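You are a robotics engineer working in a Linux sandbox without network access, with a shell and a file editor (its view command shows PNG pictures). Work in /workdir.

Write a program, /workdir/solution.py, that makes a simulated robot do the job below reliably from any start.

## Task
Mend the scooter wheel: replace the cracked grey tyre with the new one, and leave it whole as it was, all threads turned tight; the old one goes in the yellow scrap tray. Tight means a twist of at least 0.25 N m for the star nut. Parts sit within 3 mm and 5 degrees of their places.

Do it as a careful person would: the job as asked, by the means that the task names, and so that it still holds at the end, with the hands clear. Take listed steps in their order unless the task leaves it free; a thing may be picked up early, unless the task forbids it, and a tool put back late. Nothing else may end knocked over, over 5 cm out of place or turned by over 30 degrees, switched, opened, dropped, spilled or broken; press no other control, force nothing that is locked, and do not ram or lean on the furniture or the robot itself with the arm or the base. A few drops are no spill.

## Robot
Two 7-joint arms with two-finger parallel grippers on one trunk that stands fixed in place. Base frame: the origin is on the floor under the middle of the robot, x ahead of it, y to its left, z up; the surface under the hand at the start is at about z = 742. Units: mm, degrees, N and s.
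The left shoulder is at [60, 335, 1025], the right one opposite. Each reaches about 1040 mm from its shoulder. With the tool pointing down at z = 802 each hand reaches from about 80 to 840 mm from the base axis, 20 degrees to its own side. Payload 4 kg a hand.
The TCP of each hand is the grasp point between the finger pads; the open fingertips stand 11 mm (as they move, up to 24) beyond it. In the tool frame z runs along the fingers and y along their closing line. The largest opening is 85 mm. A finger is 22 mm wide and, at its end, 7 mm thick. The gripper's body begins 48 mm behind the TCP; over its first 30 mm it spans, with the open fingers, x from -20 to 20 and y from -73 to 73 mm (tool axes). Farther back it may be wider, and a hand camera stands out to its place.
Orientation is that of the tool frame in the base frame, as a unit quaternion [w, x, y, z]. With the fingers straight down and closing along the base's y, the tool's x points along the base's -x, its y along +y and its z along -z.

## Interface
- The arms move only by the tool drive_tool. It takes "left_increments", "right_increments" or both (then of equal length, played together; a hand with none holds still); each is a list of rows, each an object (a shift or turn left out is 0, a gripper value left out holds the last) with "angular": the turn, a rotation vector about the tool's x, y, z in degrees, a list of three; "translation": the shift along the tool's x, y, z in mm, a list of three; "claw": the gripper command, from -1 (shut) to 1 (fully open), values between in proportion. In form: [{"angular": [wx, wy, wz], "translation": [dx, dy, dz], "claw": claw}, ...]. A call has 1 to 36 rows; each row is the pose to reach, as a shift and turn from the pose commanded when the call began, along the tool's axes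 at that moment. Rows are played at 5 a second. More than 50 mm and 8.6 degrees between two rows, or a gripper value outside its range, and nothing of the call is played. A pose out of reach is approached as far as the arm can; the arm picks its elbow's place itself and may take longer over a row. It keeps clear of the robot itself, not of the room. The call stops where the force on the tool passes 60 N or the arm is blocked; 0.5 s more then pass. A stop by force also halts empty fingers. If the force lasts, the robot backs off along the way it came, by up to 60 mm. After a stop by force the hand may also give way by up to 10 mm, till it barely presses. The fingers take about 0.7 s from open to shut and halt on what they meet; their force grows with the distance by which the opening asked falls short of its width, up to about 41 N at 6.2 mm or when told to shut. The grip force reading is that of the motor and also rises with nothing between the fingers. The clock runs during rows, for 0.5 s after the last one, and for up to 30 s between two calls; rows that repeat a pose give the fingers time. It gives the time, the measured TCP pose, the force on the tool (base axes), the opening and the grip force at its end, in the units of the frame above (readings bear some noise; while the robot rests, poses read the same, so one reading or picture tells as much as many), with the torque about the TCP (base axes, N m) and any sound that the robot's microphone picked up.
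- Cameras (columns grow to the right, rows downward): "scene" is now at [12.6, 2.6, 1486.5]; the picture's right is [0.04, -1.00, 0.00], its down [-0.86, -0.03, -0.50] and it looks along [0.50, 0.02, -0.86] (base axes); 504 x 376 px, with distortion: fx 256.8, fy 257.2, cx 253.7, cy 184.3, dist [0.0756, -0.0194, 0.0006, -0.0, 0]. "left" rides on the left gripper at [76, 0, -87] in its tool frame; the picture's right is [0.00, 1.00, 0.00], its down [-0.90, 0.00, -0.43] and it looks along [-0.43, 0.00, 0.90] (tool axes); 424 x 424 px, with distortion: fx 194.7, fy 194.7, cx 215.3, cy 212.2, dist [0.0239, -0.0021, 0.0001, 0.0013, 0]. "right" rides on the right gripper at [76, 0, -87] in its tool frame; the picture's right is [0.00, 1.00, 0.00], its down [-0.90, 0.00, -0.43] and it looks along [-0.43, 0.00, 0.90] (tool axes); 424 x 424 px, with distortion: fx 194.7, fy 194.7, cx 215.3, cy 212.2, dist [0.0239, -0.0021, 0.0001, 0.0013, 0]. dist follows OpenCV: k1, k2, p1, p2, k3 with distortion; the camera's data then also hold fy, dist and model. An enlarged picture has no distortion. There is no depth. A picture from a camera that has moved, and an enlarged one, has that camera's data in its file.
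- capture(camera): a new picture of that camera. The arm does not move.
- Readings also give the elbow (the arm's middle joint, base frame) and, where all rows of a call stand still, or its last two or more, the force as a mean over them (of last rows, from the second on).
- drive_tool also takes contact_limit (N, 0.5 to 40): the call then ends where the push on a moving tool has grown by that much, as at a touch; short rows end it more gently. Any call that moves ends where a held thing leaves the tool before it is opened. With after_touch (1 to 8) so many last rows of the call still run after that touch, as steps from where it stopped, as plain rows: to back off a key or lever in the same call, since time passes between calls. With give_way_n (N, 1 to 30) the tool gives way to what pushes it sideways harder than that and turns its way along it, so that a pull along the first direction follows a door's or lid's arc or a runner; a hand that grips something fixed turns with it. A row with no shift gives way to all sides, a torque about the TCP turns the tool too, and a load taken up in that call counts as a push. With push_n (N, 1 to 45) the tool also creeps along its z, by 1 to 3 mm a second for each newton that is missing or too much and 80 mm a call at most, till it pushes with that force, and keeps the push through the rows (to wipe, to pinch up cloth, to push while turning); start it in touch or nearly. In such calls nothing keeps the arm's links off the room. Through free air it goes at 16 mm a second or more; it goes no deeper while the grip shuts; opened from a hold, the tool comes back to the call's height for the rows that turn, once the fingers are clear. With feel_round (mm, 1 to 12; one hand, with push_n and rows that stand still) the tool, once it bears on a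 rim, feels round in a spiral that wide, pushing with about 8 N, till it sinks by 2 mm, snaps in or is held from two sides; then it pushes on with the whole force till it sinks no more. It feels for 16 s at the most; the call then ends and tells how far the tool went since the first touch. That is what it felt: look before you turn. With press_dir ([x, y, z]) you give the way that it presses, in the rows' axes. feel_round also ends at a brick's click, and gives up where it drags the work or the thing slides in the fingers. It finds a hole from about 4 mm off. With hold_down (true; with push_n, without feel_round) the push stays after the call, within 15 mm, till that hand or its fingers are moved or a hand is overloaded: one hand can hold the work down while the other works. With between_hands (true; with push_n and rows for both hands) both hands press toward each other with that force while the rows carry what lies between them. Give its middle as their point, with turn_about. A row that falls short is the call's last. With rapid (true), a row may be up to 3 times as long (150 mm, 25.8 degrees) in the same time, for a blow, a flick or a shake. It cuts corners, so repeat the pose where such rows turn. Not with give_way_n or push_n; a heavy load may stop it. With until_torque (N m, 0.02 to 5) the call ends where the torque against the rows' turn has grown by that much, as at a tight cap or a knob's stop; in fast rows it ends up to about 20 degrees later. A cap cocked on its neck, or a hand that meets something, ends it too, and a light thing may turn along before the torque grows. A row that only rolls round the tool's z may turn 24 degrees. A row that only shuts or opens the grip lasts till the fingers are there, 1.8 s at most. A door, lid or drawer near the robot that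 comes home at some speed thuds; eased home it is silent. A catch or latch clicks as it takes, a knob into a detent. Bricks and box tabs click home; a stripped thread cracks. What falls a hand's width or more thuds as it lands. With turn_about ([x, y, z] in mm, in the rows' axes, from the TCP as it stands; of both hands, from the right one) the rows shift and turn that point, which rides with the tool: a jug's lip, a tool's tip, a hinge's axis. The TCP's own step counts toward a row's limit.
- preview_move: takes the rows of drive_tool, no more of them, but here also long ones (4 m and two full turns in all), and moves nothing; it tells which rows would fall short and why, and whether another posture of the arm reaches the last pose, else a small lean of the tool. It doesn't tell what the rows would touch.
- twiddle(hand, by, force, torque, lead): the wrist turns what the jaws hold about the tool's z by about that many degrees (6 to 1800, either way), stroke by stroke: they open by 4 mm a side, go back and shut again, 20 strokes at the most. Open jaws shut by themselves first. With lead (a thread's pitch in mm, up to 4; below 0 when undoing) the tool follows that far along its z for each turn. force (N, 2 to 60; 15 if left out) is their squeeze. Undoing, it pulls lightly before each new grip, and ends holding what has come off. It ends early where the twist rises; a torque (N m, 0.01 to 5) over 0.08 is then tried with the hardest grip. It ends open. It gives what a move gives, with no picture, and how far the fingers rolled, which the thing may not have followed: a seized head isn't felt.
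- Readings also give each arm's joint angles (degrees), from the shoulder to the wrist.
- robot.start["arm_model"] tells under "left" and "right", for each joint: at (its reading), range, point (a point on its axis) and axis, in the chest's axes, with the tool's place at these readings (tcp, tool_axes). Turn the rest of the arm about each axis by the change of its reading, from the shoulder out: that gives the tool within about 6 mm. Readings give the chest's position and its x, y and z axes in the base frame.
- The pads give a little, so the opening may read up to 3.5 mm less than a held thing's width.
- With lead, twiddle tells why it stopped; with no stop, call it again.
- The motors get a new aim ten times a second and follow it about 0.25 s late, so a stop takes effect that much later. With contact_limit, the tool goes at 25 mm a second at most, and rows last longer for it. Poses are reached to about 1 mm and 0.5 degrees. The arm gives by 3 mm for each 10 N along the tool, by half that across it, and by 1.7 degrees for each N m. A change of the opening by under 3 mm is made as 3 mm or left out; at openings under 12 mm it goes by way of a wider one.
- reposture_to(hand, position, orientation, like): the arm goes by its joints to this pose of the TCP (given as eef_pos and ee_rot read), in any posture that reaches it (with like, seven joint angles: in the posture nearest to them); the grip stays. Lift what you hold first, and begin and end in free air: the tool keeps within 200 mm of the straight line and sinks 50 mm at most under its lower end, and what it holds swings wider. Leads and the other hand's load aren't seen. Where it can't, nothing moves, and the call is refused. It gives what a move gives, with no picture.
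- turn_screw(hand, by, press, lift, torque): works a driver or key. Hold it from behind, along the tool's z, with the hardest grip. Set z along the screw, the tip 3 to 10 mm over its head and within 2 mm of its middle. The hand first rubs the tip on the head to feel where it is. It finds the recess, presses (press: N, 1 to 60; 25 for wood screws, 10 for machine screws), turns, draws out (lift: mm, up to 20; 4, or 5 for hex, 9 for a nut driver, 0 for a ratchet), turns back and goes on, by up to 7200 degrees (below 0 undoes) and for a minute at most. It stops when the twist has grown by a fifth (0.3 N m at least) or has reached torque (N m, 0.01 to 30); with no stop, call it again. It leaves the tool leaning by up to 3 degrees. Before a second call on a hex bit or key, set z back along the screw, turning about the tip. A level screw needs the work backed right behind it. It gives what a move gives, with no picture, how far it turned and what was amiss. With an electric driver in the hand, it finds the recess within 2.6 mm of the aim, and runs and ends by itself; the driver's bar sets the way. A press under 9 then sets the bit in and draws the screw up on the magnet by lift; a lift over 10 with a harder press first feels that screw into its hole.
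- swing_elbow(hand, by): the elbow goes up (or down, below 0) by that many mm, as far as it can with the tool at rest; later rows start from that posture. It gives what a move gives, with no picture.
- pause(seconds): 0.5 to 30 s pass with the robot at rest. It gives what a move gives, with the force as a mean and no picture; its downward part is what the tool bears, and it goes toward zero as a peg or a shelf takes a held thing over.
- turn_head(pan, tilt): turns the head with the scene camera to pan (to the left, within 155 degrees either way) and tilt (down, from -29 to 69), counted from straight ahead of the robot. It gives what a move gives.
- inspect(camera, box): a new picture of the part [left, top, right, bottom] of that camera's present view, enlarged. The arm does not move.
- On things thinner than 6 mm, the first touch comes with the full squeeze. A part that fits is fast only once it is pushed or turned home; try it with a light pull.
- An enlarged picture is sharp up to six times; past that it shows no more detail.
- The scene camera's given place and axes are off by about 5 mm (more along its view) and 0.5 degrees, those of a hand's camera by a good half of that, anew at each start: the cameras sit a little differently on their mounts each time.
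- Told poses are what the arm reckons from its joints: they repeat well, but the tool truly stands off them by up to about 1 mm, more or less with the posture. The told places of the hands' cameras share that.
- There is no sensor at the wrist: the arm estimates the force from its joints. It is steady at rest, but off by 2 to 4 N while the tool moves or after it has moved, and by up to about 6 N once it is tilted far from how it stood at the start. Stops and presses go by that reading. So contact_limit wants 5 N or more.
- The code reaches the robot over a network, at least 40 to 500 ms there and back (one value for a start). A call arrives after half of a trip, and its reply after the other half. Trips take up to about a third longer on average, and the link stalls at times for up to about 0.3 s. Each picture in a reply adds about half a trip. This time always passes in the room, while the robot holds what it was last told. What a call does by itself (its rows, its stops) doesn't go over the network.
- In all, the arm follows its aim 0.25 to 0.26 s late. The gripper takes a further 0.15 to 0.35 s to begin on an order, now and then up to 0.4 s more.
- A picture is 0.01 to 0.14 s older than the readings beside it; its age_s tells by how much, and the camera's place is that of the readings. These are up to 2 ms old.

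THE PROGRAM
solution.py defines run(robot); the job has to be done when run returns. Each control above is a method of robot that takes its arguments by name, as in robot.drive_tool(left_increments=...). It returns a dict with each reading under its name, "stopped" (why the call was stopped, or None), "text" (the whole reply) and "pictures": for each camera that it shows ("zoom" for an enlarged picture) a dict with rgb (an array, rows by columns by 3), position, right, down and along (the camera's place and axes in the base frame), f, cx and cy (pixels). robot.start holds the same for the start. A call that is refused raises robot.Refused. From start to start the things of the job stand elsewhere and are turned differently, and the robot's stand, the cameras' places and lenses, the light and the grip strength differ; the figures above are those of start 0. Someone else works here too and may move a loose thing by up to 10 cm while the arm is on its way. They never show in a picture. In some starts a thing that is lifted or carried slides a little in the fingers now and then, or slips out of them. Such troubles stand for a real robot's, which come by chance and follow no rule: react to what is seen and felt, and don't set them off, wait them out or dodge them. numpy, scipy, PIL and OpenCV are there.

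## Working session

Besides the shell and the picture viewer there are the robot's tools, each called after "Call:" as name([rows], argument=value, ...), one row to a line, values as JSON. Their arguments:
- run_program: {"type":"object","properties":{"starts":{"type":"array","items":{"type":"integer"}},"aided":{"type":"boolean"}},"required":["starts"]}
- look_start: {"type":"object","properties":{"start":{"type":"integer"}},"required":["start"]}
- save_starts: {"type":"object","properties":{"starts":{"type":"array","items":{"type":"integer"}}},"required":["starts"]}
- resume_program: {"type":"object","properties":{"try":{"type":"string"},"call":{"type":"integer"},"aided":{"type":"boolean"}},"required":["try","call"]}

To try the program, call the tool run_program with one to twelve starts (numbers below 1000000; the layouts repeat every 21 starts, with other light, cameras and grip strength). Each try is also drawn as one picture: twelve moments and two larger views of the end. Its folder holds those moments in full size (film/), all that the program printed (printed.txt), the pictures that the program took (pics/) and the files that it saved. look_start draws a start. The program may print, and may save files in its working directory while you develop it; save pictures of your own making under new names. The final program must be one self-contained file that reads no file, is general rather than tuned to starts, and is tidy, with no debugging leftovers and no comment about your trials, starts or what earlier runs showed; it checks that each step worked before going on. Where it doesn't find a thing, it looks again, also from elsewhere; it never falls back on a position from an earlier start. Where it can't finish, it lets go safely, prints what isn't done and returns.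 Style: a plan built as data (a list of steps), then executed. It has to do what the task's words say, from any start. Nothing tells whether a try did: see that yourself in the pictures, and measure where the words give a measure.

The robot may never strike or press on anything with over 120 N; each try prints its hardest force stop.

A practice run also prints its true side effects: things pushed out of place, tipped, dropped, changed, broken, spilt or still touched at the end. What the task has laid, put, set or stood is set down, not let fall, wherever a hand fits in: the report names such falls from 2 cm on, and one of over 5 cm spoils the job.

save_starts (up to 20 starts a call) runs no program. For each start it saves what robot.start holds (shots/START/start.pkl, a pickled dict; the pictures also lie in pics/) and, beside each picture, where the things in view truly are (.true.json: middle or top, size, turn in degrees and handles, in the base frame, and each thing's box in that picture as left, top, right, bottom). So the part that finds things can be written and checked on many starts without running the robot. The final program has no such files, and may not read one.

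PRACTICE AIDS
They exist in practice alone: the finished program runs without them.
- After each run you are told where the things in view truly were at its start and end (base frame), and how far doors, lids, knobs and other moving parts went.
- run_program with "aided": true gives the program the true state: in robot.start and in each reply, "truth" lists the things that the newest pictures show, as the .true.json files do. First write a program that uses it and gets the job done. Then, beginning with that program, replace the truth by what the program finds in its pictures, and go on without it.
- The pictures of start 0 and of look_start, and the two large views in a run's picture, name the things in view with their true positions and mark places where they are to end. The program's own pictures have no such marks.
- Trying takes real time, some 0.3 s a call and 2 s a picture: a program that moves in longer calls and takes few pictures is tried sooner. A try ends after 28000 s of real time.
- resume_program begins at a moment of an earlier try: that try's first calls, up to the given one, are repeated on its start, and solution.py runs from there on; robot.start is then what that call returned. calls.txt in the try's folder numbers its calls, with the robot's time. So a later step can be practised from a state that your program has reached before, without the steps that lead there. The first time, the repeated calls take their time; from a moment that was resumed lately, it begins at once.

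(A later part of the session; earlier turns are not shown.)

View /workdir/runs/040_start403/film.png

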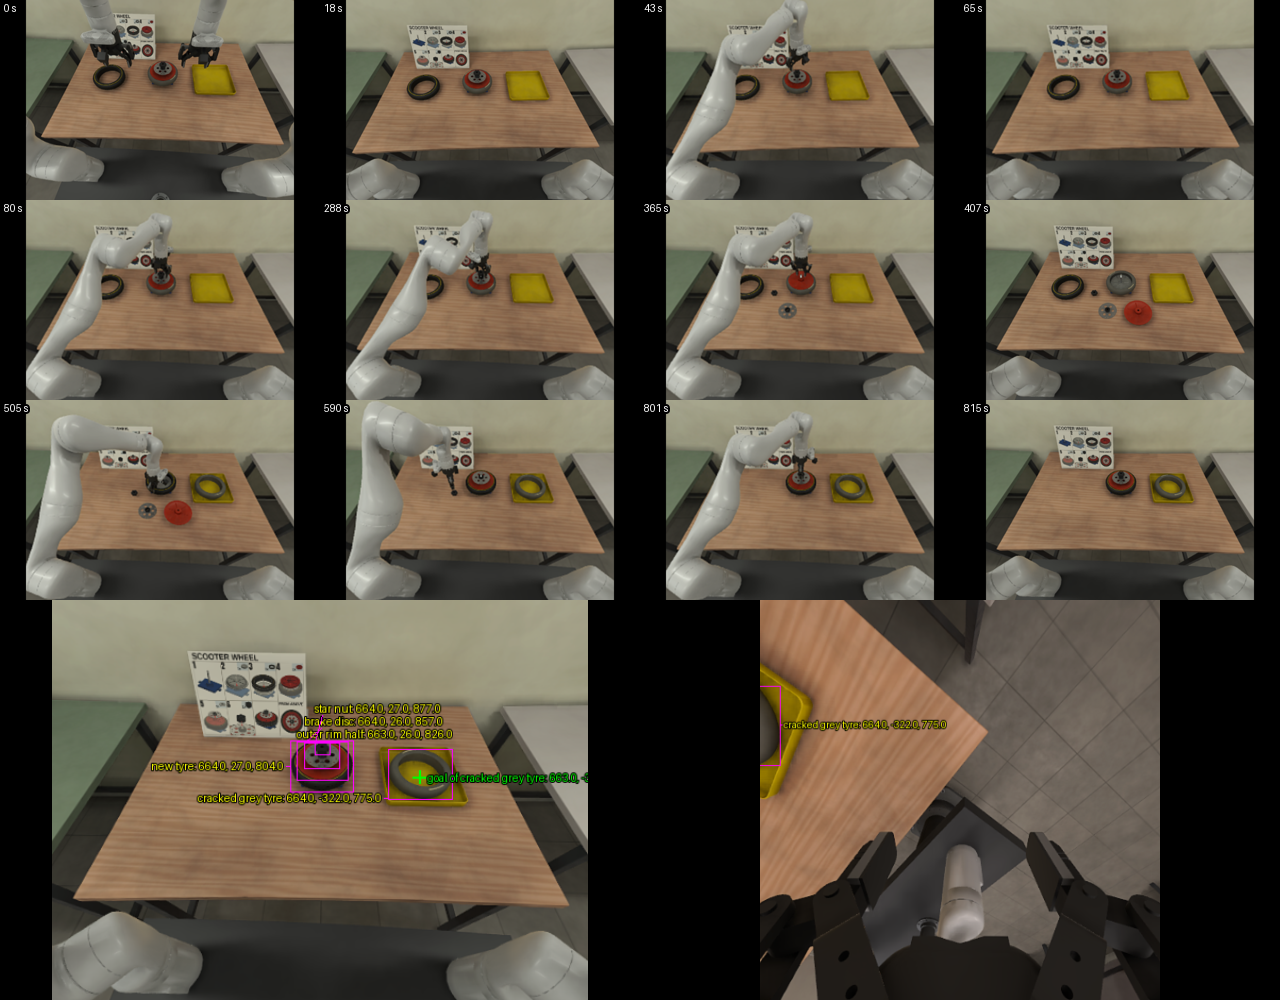

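View /workdir/runs/040_start411/film.png

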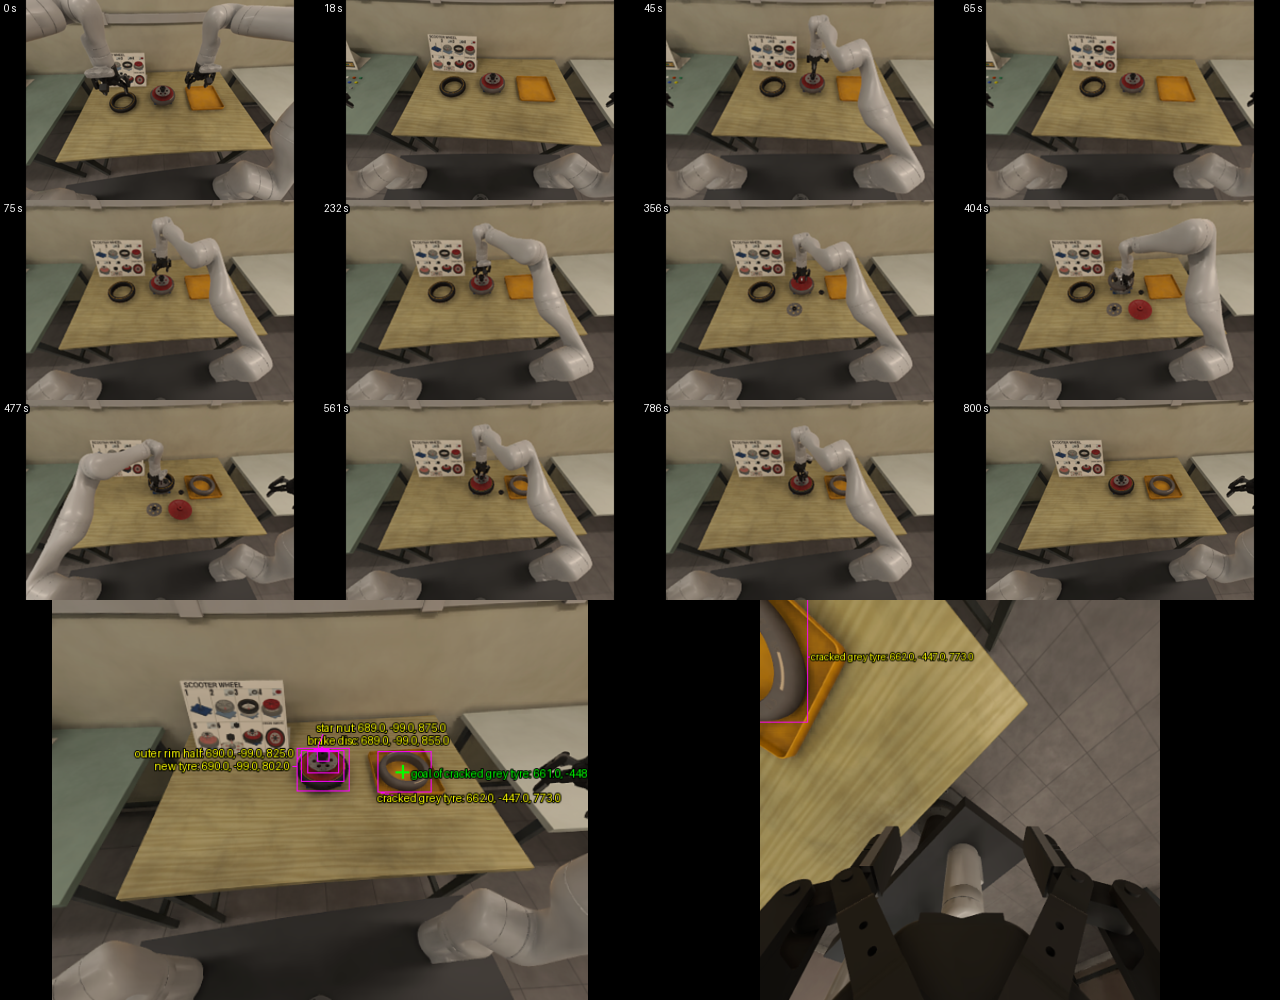

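Call:
run_program(starts=[412,413,414,415,416,417,418,419,420,421,422,423])

```text
start 412: the program ran to its end; ended at 827 s after 247 calls; force stops 0; side effects: none; picture: runs/041_start412/film.png
truly, at the start (base frame, mm): new tyre middle [565.0, 411.0, 770.0], turned -56.0 degrees; outer rim half middle [684.0, 57.0, 826.0], turned -87.0 degrees; brake disc middle [684.0, 57.0, 856.0], turned -87.0 degrees; star nut middle [684.0, 57.0, 876.0], turned -87.0 degrees; cracked grey tyre middle [684.0, 57.0, 803.0], turned -87.0 degrees; yellow scrap tray top [693.0, -293.0, 752.0], turned 93.0 degrees
truly, at the end (base frame, mm): new tyre middle [684.0, 57.0, 803.0], turned -94.0 degrees; outer rim half middle [684.0, 57.0, 826.0], turned -87.0 degrees; brake disc middle [684.0, 57.0, 856.0], turned -87.0 degrees; star nut middle [684.0, 57.0, 876.0], turned 32.0 degrees; cracked grey tyre middle [694.0, -292.0, 774.0], turned -114.0 degrees; yellow scrap tray top [693.0, -293.0, 752.0], turned 93.0 degrees
done: find the wheel
done: measure the wheel
done: survey the table
done: take off the star nut
done: take off the brake disc
done: take off the outer rim half
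done: put the cracked tyre in the scrap tray
done: fit the new tyre
done: refit the outer rim half
done: refit the brake disc
done: refit the star nut and turn it tight
done: clear the hands and look the work over

start 413: the program ran to its end; ended at 821 s after 266 calls; force stops 0; side effects: none; picture: runs/041_start413/film.png
truly, at the start (base frame, mm): new tyre middle [747.0, 159.0, 754.0], turned -61.0 degrees; outer rim half middle [711.0, -225.0, 810.0], turned -103.0 degrees; brake disc middle [711.0, -225.0, 840.0], turned -103.0 degrees; star nut middle [711.0, -225.0, 860.0], turned -103.0 degrees; cracked grey tyre middle [711.0, -225.0, 787.0], turned -103.0 degrees; yellow scrap tray top [625.0, -564.0, 736.0], turned 77.0 degrees; yellow scrap tray middle [625.0, -564.0, 747.0], turned -103.0 degrees
truly, at the end (base frame, mm): inner rim half middle [711.0, -224.0, 775.0], turned -102.0 degrees; new tyre middle [712.0, -224.0, 787.0], turned -112.0 degrees; outer rim half middle [711.0, -224.0, 810.0], turned -103.0 degrees; brake disc middle [712.0, -224.0, 840.0], turned -102.0 degrees; star nut middle [711.0, -225.0, 860.0], turned 2.0 degrees; cracked grey tyre middle [626.0, -561.0, 758.0], turned -140.0 degrees; yellow scrap tray top [625.0, -564.0, 736.0], turned 77.0 degrees
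done: find the wheel
done: measure the wheel
done: survey the table
done: take off the star nut
done: take off the brake disc
done: take off the outer rim half
done: put the cracked tyre in the scrap tray
done: fit the new tyre
done: refit the outer rim half
done: refit the brake disc
done: refit the star nut and turn it tight
done: clear the hands and look the work over

start 414: the program ran to its end; ended at 789 s after 246 calls; force stops 0; side effects: none; picture: runs/041_start414/film.png
truly, at the start (base frame, mm): new tyre middle [621.0, 177.0, 771.0], turned 61.0 degrees; outer rim half middle [694.0, -142.0, 827.0], turned -93.0 degrees; brake disc middle [694.0, -142.0, 857.0], turned -93.0 degrees; star nut middle [694.0, -142.0, 877.0], turned -93.0 degrees; cracked grey tyre middle [694.0, -142.0, 804.0], turned -93.0 degrees; yellow scrap tray top [663.0, -490.0, 753.0], turned 87.0 degrees; yellow scrap tray middle [663.0, -490.0, 764.0], turned -93.0 degrees
truly, at the end (base frame, mm): new tyre middle [694.0, -142.0, 804.0], turned 32.0 degrees; outer rim half middle [695.0, -141.0, 827.0], turned -94.0 degrees; brake disc middle [695.0, -141.0, 857.0], turned -93.0 degrees; star nut middle [694.0, -142.0, 877.0], turned 11.0 degrees; cracked grey tyre middle [662.0, -489.0, 775.0], turned -123.0 degrees; yellow scrap tray top [663.0, -490.0, 753.0], turned 87.0 degrees
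done: find the wheel
done: measure the wheel
done: survey the table
done: take off the star nut
trouble (take off the brake disc): stopped in row 7 (right hand): the held thing left the tool; the commanded pose is now the measured one
done: take off the brake disc
done: take off the outer rim half
done: put the cracked tyre in the scrap tray
done: fit the new tyre
done: refit the outer rim half
done: refit the brake disc
done: refit the star nut and turn it tight
done: clear the hands and look the work over

start 415: the program ran to its end; ended at 746 s after 235 calls; force stops 0; side effects: none; picture: runs/041_start415/film.png
truly, at the start (base frame, mm): new tyre middle [694.0, 174.0, 759.0], turned -52.0 degrees; outer rim half middle [718.0, -134.0, 814.0], turned -98.0 degrees; brake disc middle [718.0, -134.0, 845.0], turned -98.0 degrees; star nut middle [718.0, -134.0, 865.0], turned -98.0 degrees; cracked grey tyre middle [718.0, -134.0, 792.0], turned -98.0 degrees; yellow scrap tray top [660.0, -480.0, 741.0], turned 82.0 degrees; yellow scrap tray middle [660.0, -480.0, 752.0], turned -98.0 degrees
truly, at the end (base frame, mm): new tyre middle [719.0, -134.0, 792.0], turned -82.0 degrees; outer rim half middle [719.0, -134.0, 814.0], turned -98.0 degrees; brake disc middle [719.0, -134.0, 845.0], turned -98.0 degrees; star nut middle [718.0, -134.0, 865.0], turned 12.0 degrees; cracked grey tyre middle [663.0, -478.0, 763.0], turned -127.0 degrees; yellow scrap tray top [660.0, -480.0, 741.0], turned 82.0 degrees
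done: find the wheel
done: measure the wheel
done: survey the table
done: take off the star nut
done: take off the brake disc
done: take off the outer rim half
done: put the cracked tyre in the scrap tray
done: fit the new tyre
done: refit the outer rim half
done: refit the brake disc
done: refit the star nut and turn it tight
done: clear the hands and look the work over

start 416: the program ran to its end; ended at 883 s after 281 calls; force stops 0; side effects: none; picture: runs/041_start416/film.png
truly, at the start (base frame, mm): new tyre middle [511.0, 468.0, 753.0], turned -25.0 degrees; outer rim half middle [697.0, 149.0, 809.0], turned -81.0 degrees; brake disc middle [697.0, 149.0, 839.0], turned -81.0 degrees; star nut middle [697.0, 149.0, 859.0], turned -81.0 degrees; cracked grey tyre middle [697.0, 149.0, 786.0], turned -81.0 degrees; yellow scrap tray top [745.0, -198.0, 735.0], turned 99.0 degrees
truly, at the end (base frame, mm): inner rim half middle [697.0, 149.0, 774.0], turned -80.0 degrees; new tyre middle [697.0, 148.0, 786.0], turned -56.0 degrees; outer rim half middle [698.0, 149.0, 809.0], turned -81.0 degrees; brake disc middle [697.0, 149.0, 839.0], turned -80.0 degrees; star nut middle [697.0, 149.0, 859.0], turned 37.0 degrees; cracked grey tyre middle [742.0, -195.0, 757.0], turned -113.0 degrees; yellow scrap tray top [745.0, -198.0, 735.0], turned 99.0 degrees
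done: find the wheel
done: measure the wheel
done: survey the table
done: take off the star nut
done: take off the brake disc
done: take off the outer rim half
done: put the cracked tyre in the scrap tray
done: fit the new tyre
trouble (refit the outer rim half): stopped in row 4 (left hand): the held thing left the tool; the commanded pose is now the measured one
done: refit the outer rim half
done: refit the brake disc
done: refit the star nut and turn it tight
done: clear the hands and look the work over

start 417: the program ran to its end; ended at 907 s after 307 calls; force stops 0; side effects: none; picture: runs/041_start417/film.png
truly, at the start (base frame, mm): new tyre middle [513.0, 364.0, 759.0], turned 167.0 degrees; outer rim half middle [663.0, -42.0, 814.0], turned -87.0 degrees; brake disc middle [663.0, -42.0, 845.0], turned -87.0 degrees; star nut middle [663.0, -42.0, 865.0], turned -87.0 degrees; cracked grey tyre middle [663.0, -42.0, 792.0], turned -87.0 degrees; yellow scrap tray top [669.0, -392.0, 741.0], turned 93.0 degrees
truly, at the end (base frame, mm): inner rim half middle [663.0, -42.0, 779.0], turned -88.0 degrees; new tyre middle [663.0, -43.0, 792.0], turned 138.0 degrees; outer rim half middle [663.0, -43.0, 814.0], turned -88.0 degrees; brake disc middle [663.0, -42.0, 845.0], turned -87.0 degrees; star nut middle [663.0, -42.0, 865.0], turned 20.0 degrees; cracked grey tyre middle [671.0, -392.0, 763.0], turned -126.0 degrees; yellow scrap tray top [669.0, -392.0, 741.0], turned 93.0 degrees
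done: find the wheel
done: measure the wheel
done: survey the table
done: take off the star nut
done: take off the brake disc
done: take off the outer rim half
trouble (put the cracked tyre in the scrap tray): stopped in row 4 (right hand): the held thing left the tool; the commanded pose is now the measured one
trouble (put the cracked tyre in the scrap tray): stopped in row 5 (right hand): the held thing left the tool; the commanded pose is now the measured one
done: put the cracked tyre in the scrap tray
done: fit the new tyre
done: refit the outer rim half
done: refit the brake disc
done: refit the star nut and turn it tight
done: clear the hands and look the work over

start 418: the program ran to its end; ended at 845 s after 249 calls; force stops 0; side effects: none; picture: runs/041_start418/film.png
truly, at the start (base frame, mm): new tyre middle [592.0, 346.0, 757.0], turned 108.0 degrees; outer rim half middle [709.0, 65.0, 812.0], turned -86.0 degrees; brake disc middle [709.0, 65.0, 843.0], turned -87.0 degrees; star nut middle [709.0, 65.0, 863.0], turned -86.0 degrees; cracked grey tyre middle [709.0, 65.0, 790.0], turned -86.0 degrees; yellow scrap tray top [721.0, -285.0, 739.0], turned 94.0 degrees
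truly, at the end (base frame, mm): new tyre middle [709.0, 65.0, 790.0], turned 86.0 degrees; outer rim half middle [709.0, 65.0, 812.0], turned -86.0 degrees; brake disc middle [709.0, 65.0, 843.0], turned -86.0 degrees; star nut middle [709.0, 65.0, 863.0], turned 34.0 degrees; cracked grey tyre middle [719.0, -284.0, 761.0], turned -113.0 degrees; yellow scrap tray top [721.0, -285.0, 739.0], turned 94.0 degrees
done: find the wheel
done: measure the wheel
done: survey the table
done: take off the star nut
done: take off the brake disc
done: take off the outer rim half
done: put the cracked tyre in the scrap tray
done: fit the new tyre
done: refit the outer rim half
done: refit the brake disc
done: refit the star nut and turn it tight
done: clear the hands and look the work over

start 419: the program ran to its end; ended at 822 s after 244 calls; force stops 0; side effects: none; picture: runs/041_start419/film.png
truly, at the start (base frame, mm): new tyre middle [617.0, 315.0, 755.0], turned -84.0 degrees; outer rim half middle [712.0, 74.0, 811.0], turned -88.0 degrees; brake disc middle [712.0, 74.0, 841.0], turned -88.0 degrees; star nut middle [712.0, 74.0, 861.0], turned -88.0 degrees; cracked grey tyre middle [712.0, 74.0, 788.0], turned -88.0 degrees; yellow scrap tray top [716.0, -277.0, 737.0], turned 92.0 degrees; yellow scrap tray middle [716.0, -277.0, 748.0], turned -88.0 degrees
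truly, at the end (base frame, mm): new tyre middle [712.0, 74.0, 788.0], turned -108.0 degrees; outer rim half middle [712.0, 74.0, 811.0], turned -87.0 degrees; brake disc middle [712.0, 74.0, 841.0], turned -88.0 degrees; star nut middle [712.0, 74.0, 861.0], turned 36.0 degrees; cracked grey tyre middle [718.0, -276.0, 759.0], turned -112.0 degrees; yellow scrap tray top [716.0, -277.0, 737.0], turned 92.0 degrees
done: find the wheel
done: measure the wheel
done: survey the table
done: take off the star nut
done: take off the brake disc
done: take off the outer rim half
done: put the cracked tyre in the scrap tray
done: fit the new tyre
done: refit the outer rim half
done: refit the brake disc
done: refit the star nut and turn it tight
done: clear the hands and look the work over

start 420: the program ran to its end; ended at 881 s after 250 calls; force stops 0; side effects: none; picture: runs/041_start420/film.png
truly, at the start (base frame, mm): new tyre middle [521.0, 294.0, 764.0], turned -161.0 degrees; outer rim half middle [660.0, 45.0, 820.0], turned -87.0 degrees; brake disc middle [660.0, 45.0, 850.0], turned -87.0 degrees; star nut middle [660.0, 45.0, 870.0], turned -87.0 degrees; cracked grey tyre middle [660.0, 45.0, 797.0], turned -87.0 degrees; yellow scrap tray top [669.0, -305.0, 746.0], turned 93.0 degrees
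truly, at the end (base frame, mm): new tyre middle [660.0, 45.0, 797.0], turned 174.0 degrees; outer rim half middle [660.0, 45.0, 820.0], turned -87.0 degrees; brake disc middle [660.0, 45.0, 850.0], turned -87.0 degrees; star nut middle [660.0, 45.0, 870.0], turned 31.0 degrees; cracked grey tyre middle [672.0, -304.0, 768.0], turned -115.0 degrees; yellow scrap tray top [670.0, -305.0, 746.0], turned 93.0 degrees
done: find the wheel
done: measure the wheel
done: survey the table
done: take off the star nut
done: take off the brake disc
done: take off the outer rim half
done: put the cracked tyre in the scrap tray
done: fit the new tyre
done: refit the outer rim half
done: refit the brake disc
done: refit the star nut and turn it tight
done: clear the hands and look the work over

start 421: the program ran to its end; ended at 813 s after 233 calls; force stops 0; side effects: none; picture: runs/041_start421/film.png
truly, at the start (base frame, mm): new tyre middle [727.0, 113.0, 768.0], turned -109.0 degrees; outer rim half middle [710.0, -143.0, 823.0], turned -96.0 degrees; brake disc middle [710.0, -143.0, 854.0], turned -96.0 degrees; star nut middle [710.0, -143.0, 874.0], turned -96.0 degrees; cracked grey tyre middle [710.0, -143.0, 801.0], turned -96.0 degrees; yellow scrap tray top [662.0, -490.0, 750.0], turned 84.0 degrees; yellow scrap tray middle [662.0, -490.0, 761.0], turned -96.0 degrees
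truly, at the end (base frame, mm): new tyre middle [710.0, -143.0, 801.0], turned -122.0 degrees; outer rim half middle [710.0, -143.0, 823.0], turned -96.0 degrees; brake disc middle [711.0, -143.0, 854.0], turned -96.0 degrees; star nut middle [710.0, -143.0, 874.0], turned 8.0 degrees; cracked grey tyre middle [663.0, -488.0, 772.0], turned -126.0 degrees; yellow scrap tray top [662.0, -490.0, 750.0], turned 84.0 degrees
done: find the wheel
done: measure the wheel
done: survey the table
done: take off the star nut
done: take off the brake disc
done: take off the outer rim half
done: put the cracked tyre in the scrap tray
done: fit the new tyre
done: refit the outer rim half
done: refit the brake disc
done: refit the star nut and turn it tight
done: clear the hands and look the work over

start 422: the program ran to its end; ended at 787 s after 231 calls; force stops 0; side effects: none; picture: runs/041_start422/film.png
truly, at the start (base frame, mm): new tyre middle [509.0, 434.0, 766.0], turned 106.0 degrees; outer rim half middle [665.0, 174.0, 822.0], turned -85.0 degrees; brake disc middle [665.0, 174.0, 852.0], turned -85.0 degrees; star nut middle [665.0, 174.0, 872.0], turned -85.0 degrees; cracked grey tyre middle [665.0, 174.0, 799.0], turned -85.0 degrees; yellow scrap tray top [685.0, -175.0, 748.0], turned 95.0 degrees; yellow scrap tray middle [685.0, -175.0, 759.0], turned -85.0 degrees
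truly, at the end (base frame, mm): new tyre middle [666.0, 174.0, 799.0], turned 76.0 degrees; outer rim half middle [665.0, 175.0, 822.0], turned -85.0 degrees; brake disc middle [665.0, 174.0, 852.0], turned -86.0 degrees; star nut middle [665.0, 174.0, 872.0], turned -140.0 degrees; cracked grey tyre middle [686.0, -172.0, 770.0], turned -106.0 degrees; yellow scrap tray top [684.0, -175.0, 748.0], turned 95.0 degrees
done: find the wheel
done: measure the wheel
done: survey the table
done: take off the star nut
done: take off the brake disc
done: take off the outer rim half
done: put the cracked tyre in the scrap tray
done: fit the new tyre
done: refit the outer rim half
done: refit the brake disc
done: refit the star nut and turn it tight
done: clear the hands and look the work over

start 423: the program ran to its end; ended at 875 s after 264 calls; force stops 0; side effects: none; picture: runs/041_start423/film.png
truly, at the start (base frame, mm): new tyre middle [552.0, 428.0, 762.0], turned -150.0 degrees; outer rim half middle [717.0, 186.0, 818.0], turned -81.0 degrees; brake disc middle [717.0, 186.0, 849.0], turned -81.0 degrees; star nut middle [717.0, 186.0, 869.0], turned -81.0 degrees; cracked grey tyre middle [717.0, 186.0, 795.0], turned -81.0 degrees; yellow scrap tray top [761.0, -162.0, 745.0], turned 99.0 degrees; yellow scrap tray middle [761.0, -162.0, 756.0], turned -81.0 degrees
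truly, at the end (base frame, mm): new tyre middle [718.0, 186.0, 795.0], turned -177.0 degrees; outer rim half middle [718.0, 186.0, 818.0], turned -82.0 degrees; brake disc middle [718.0, 186.0, 849.0], turned -82.0 degrees; star nut middle [717.0, 186.0, 869.0], turned 41.0 degrees; cracked grey tyre middle [764.0, -159.0, 766.0], turned -111.0 degrees; yellow scrap tray top [761.0, -162.0, 745.0], turned 99.0 degrees
done: find the wheel
done: measure the wheel
done: survey the table
done: take off the star nut
done: take off the brake disc
done: take off the outer rim half
done: put the cracked tyre in the scrap tray
done: fit the new tyre
done: refit the outer rim half
done: refit the brake disc
done: refit the star nut and turn it tight
done: clear the hands and look the work over
```

View /workdir/runs/041_start417/film.png

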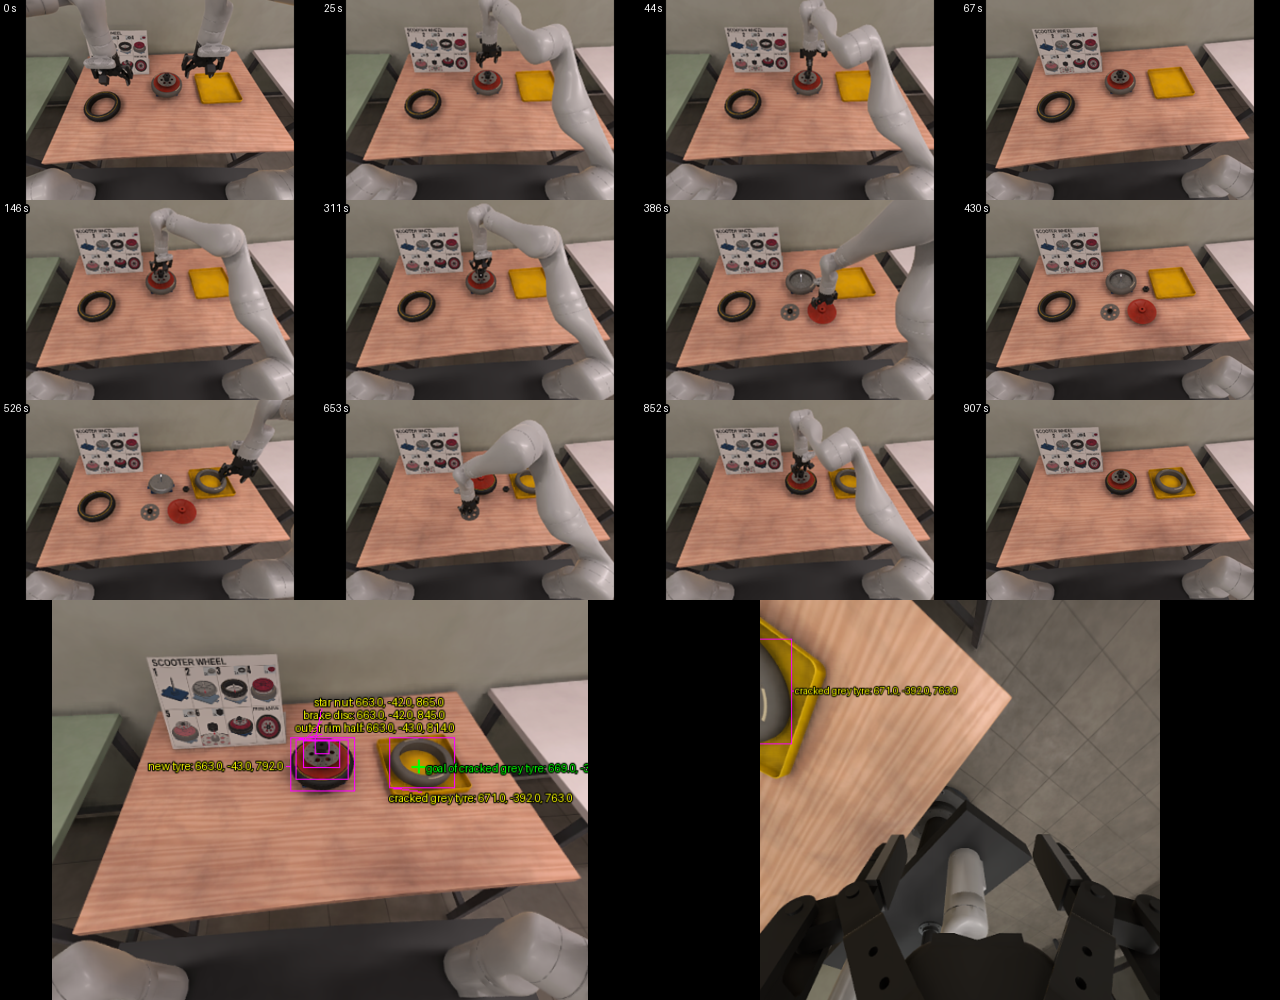

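```bash
cd /workdir && for d in runs/04[01]_start*; do cmp -s $d/solution.py solution.py && s=same || s=DIFF; echo "$d $s done=$(grep -c '^done:' $d/printed.txt) trouble=$(grep -c '^trouble' $d/printed.txt) notdone=$(grep -c '^not done' $d/printed.txt)"; done
```

```text
runs/040_start400 same done=12 trouble=0 notdone=0
runs/040_start401 same done=12 trouble=0 notdone=0
runs/040_start402 same done=12 trouble=0 notdone=0
runs/040_start403 same done=12 trouble=1 notdone=0
runs/040_start404 same done=12 trouble=0 notdone=0
runs/040_start405 same done=12 trouble=0 notdone=0
runs/040_start406 same done=12 trouble=0 notdone=0
runs/040_start407 same done=12 trouble=0 notdone=0
runs/040_start408 same done=12 trouble=0 notdone=0
runs/040_start409 same done=12 trouble=0 notdone=0
runs/040_start410 same done=12 trouble=0 notdone=0
runs/040_start411 same done=12 trouble=0 notdone=0
runs/041_start412 same done=12 trouble=0 notdone=0
runs/041_start413 same done=12 trouble=0 notdone=0
runs/041_start414 same done=12 trouble=1 notdone=0
runs/041_start415 same done=12 trouble=0 notdone=0
runs/041_start416 same done=12 trouble=1 notdone=0
runs/041_start417 same done=12 trouble=2 notdone=0
runs/041_start418 same done=12 trouble=0 notdone=0
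runs/041_start419 same done=12 trouble=0 notdone=0
runs/041_start420 same done=12 trouble=0 notdone=0
runs/041_start421 same done=12 trouble=0 notdone=0
runs/041_start422 same done=12 trouble=0 notdone=0
runs/041_start423 same done=12 trouble=0 notdone=0
```

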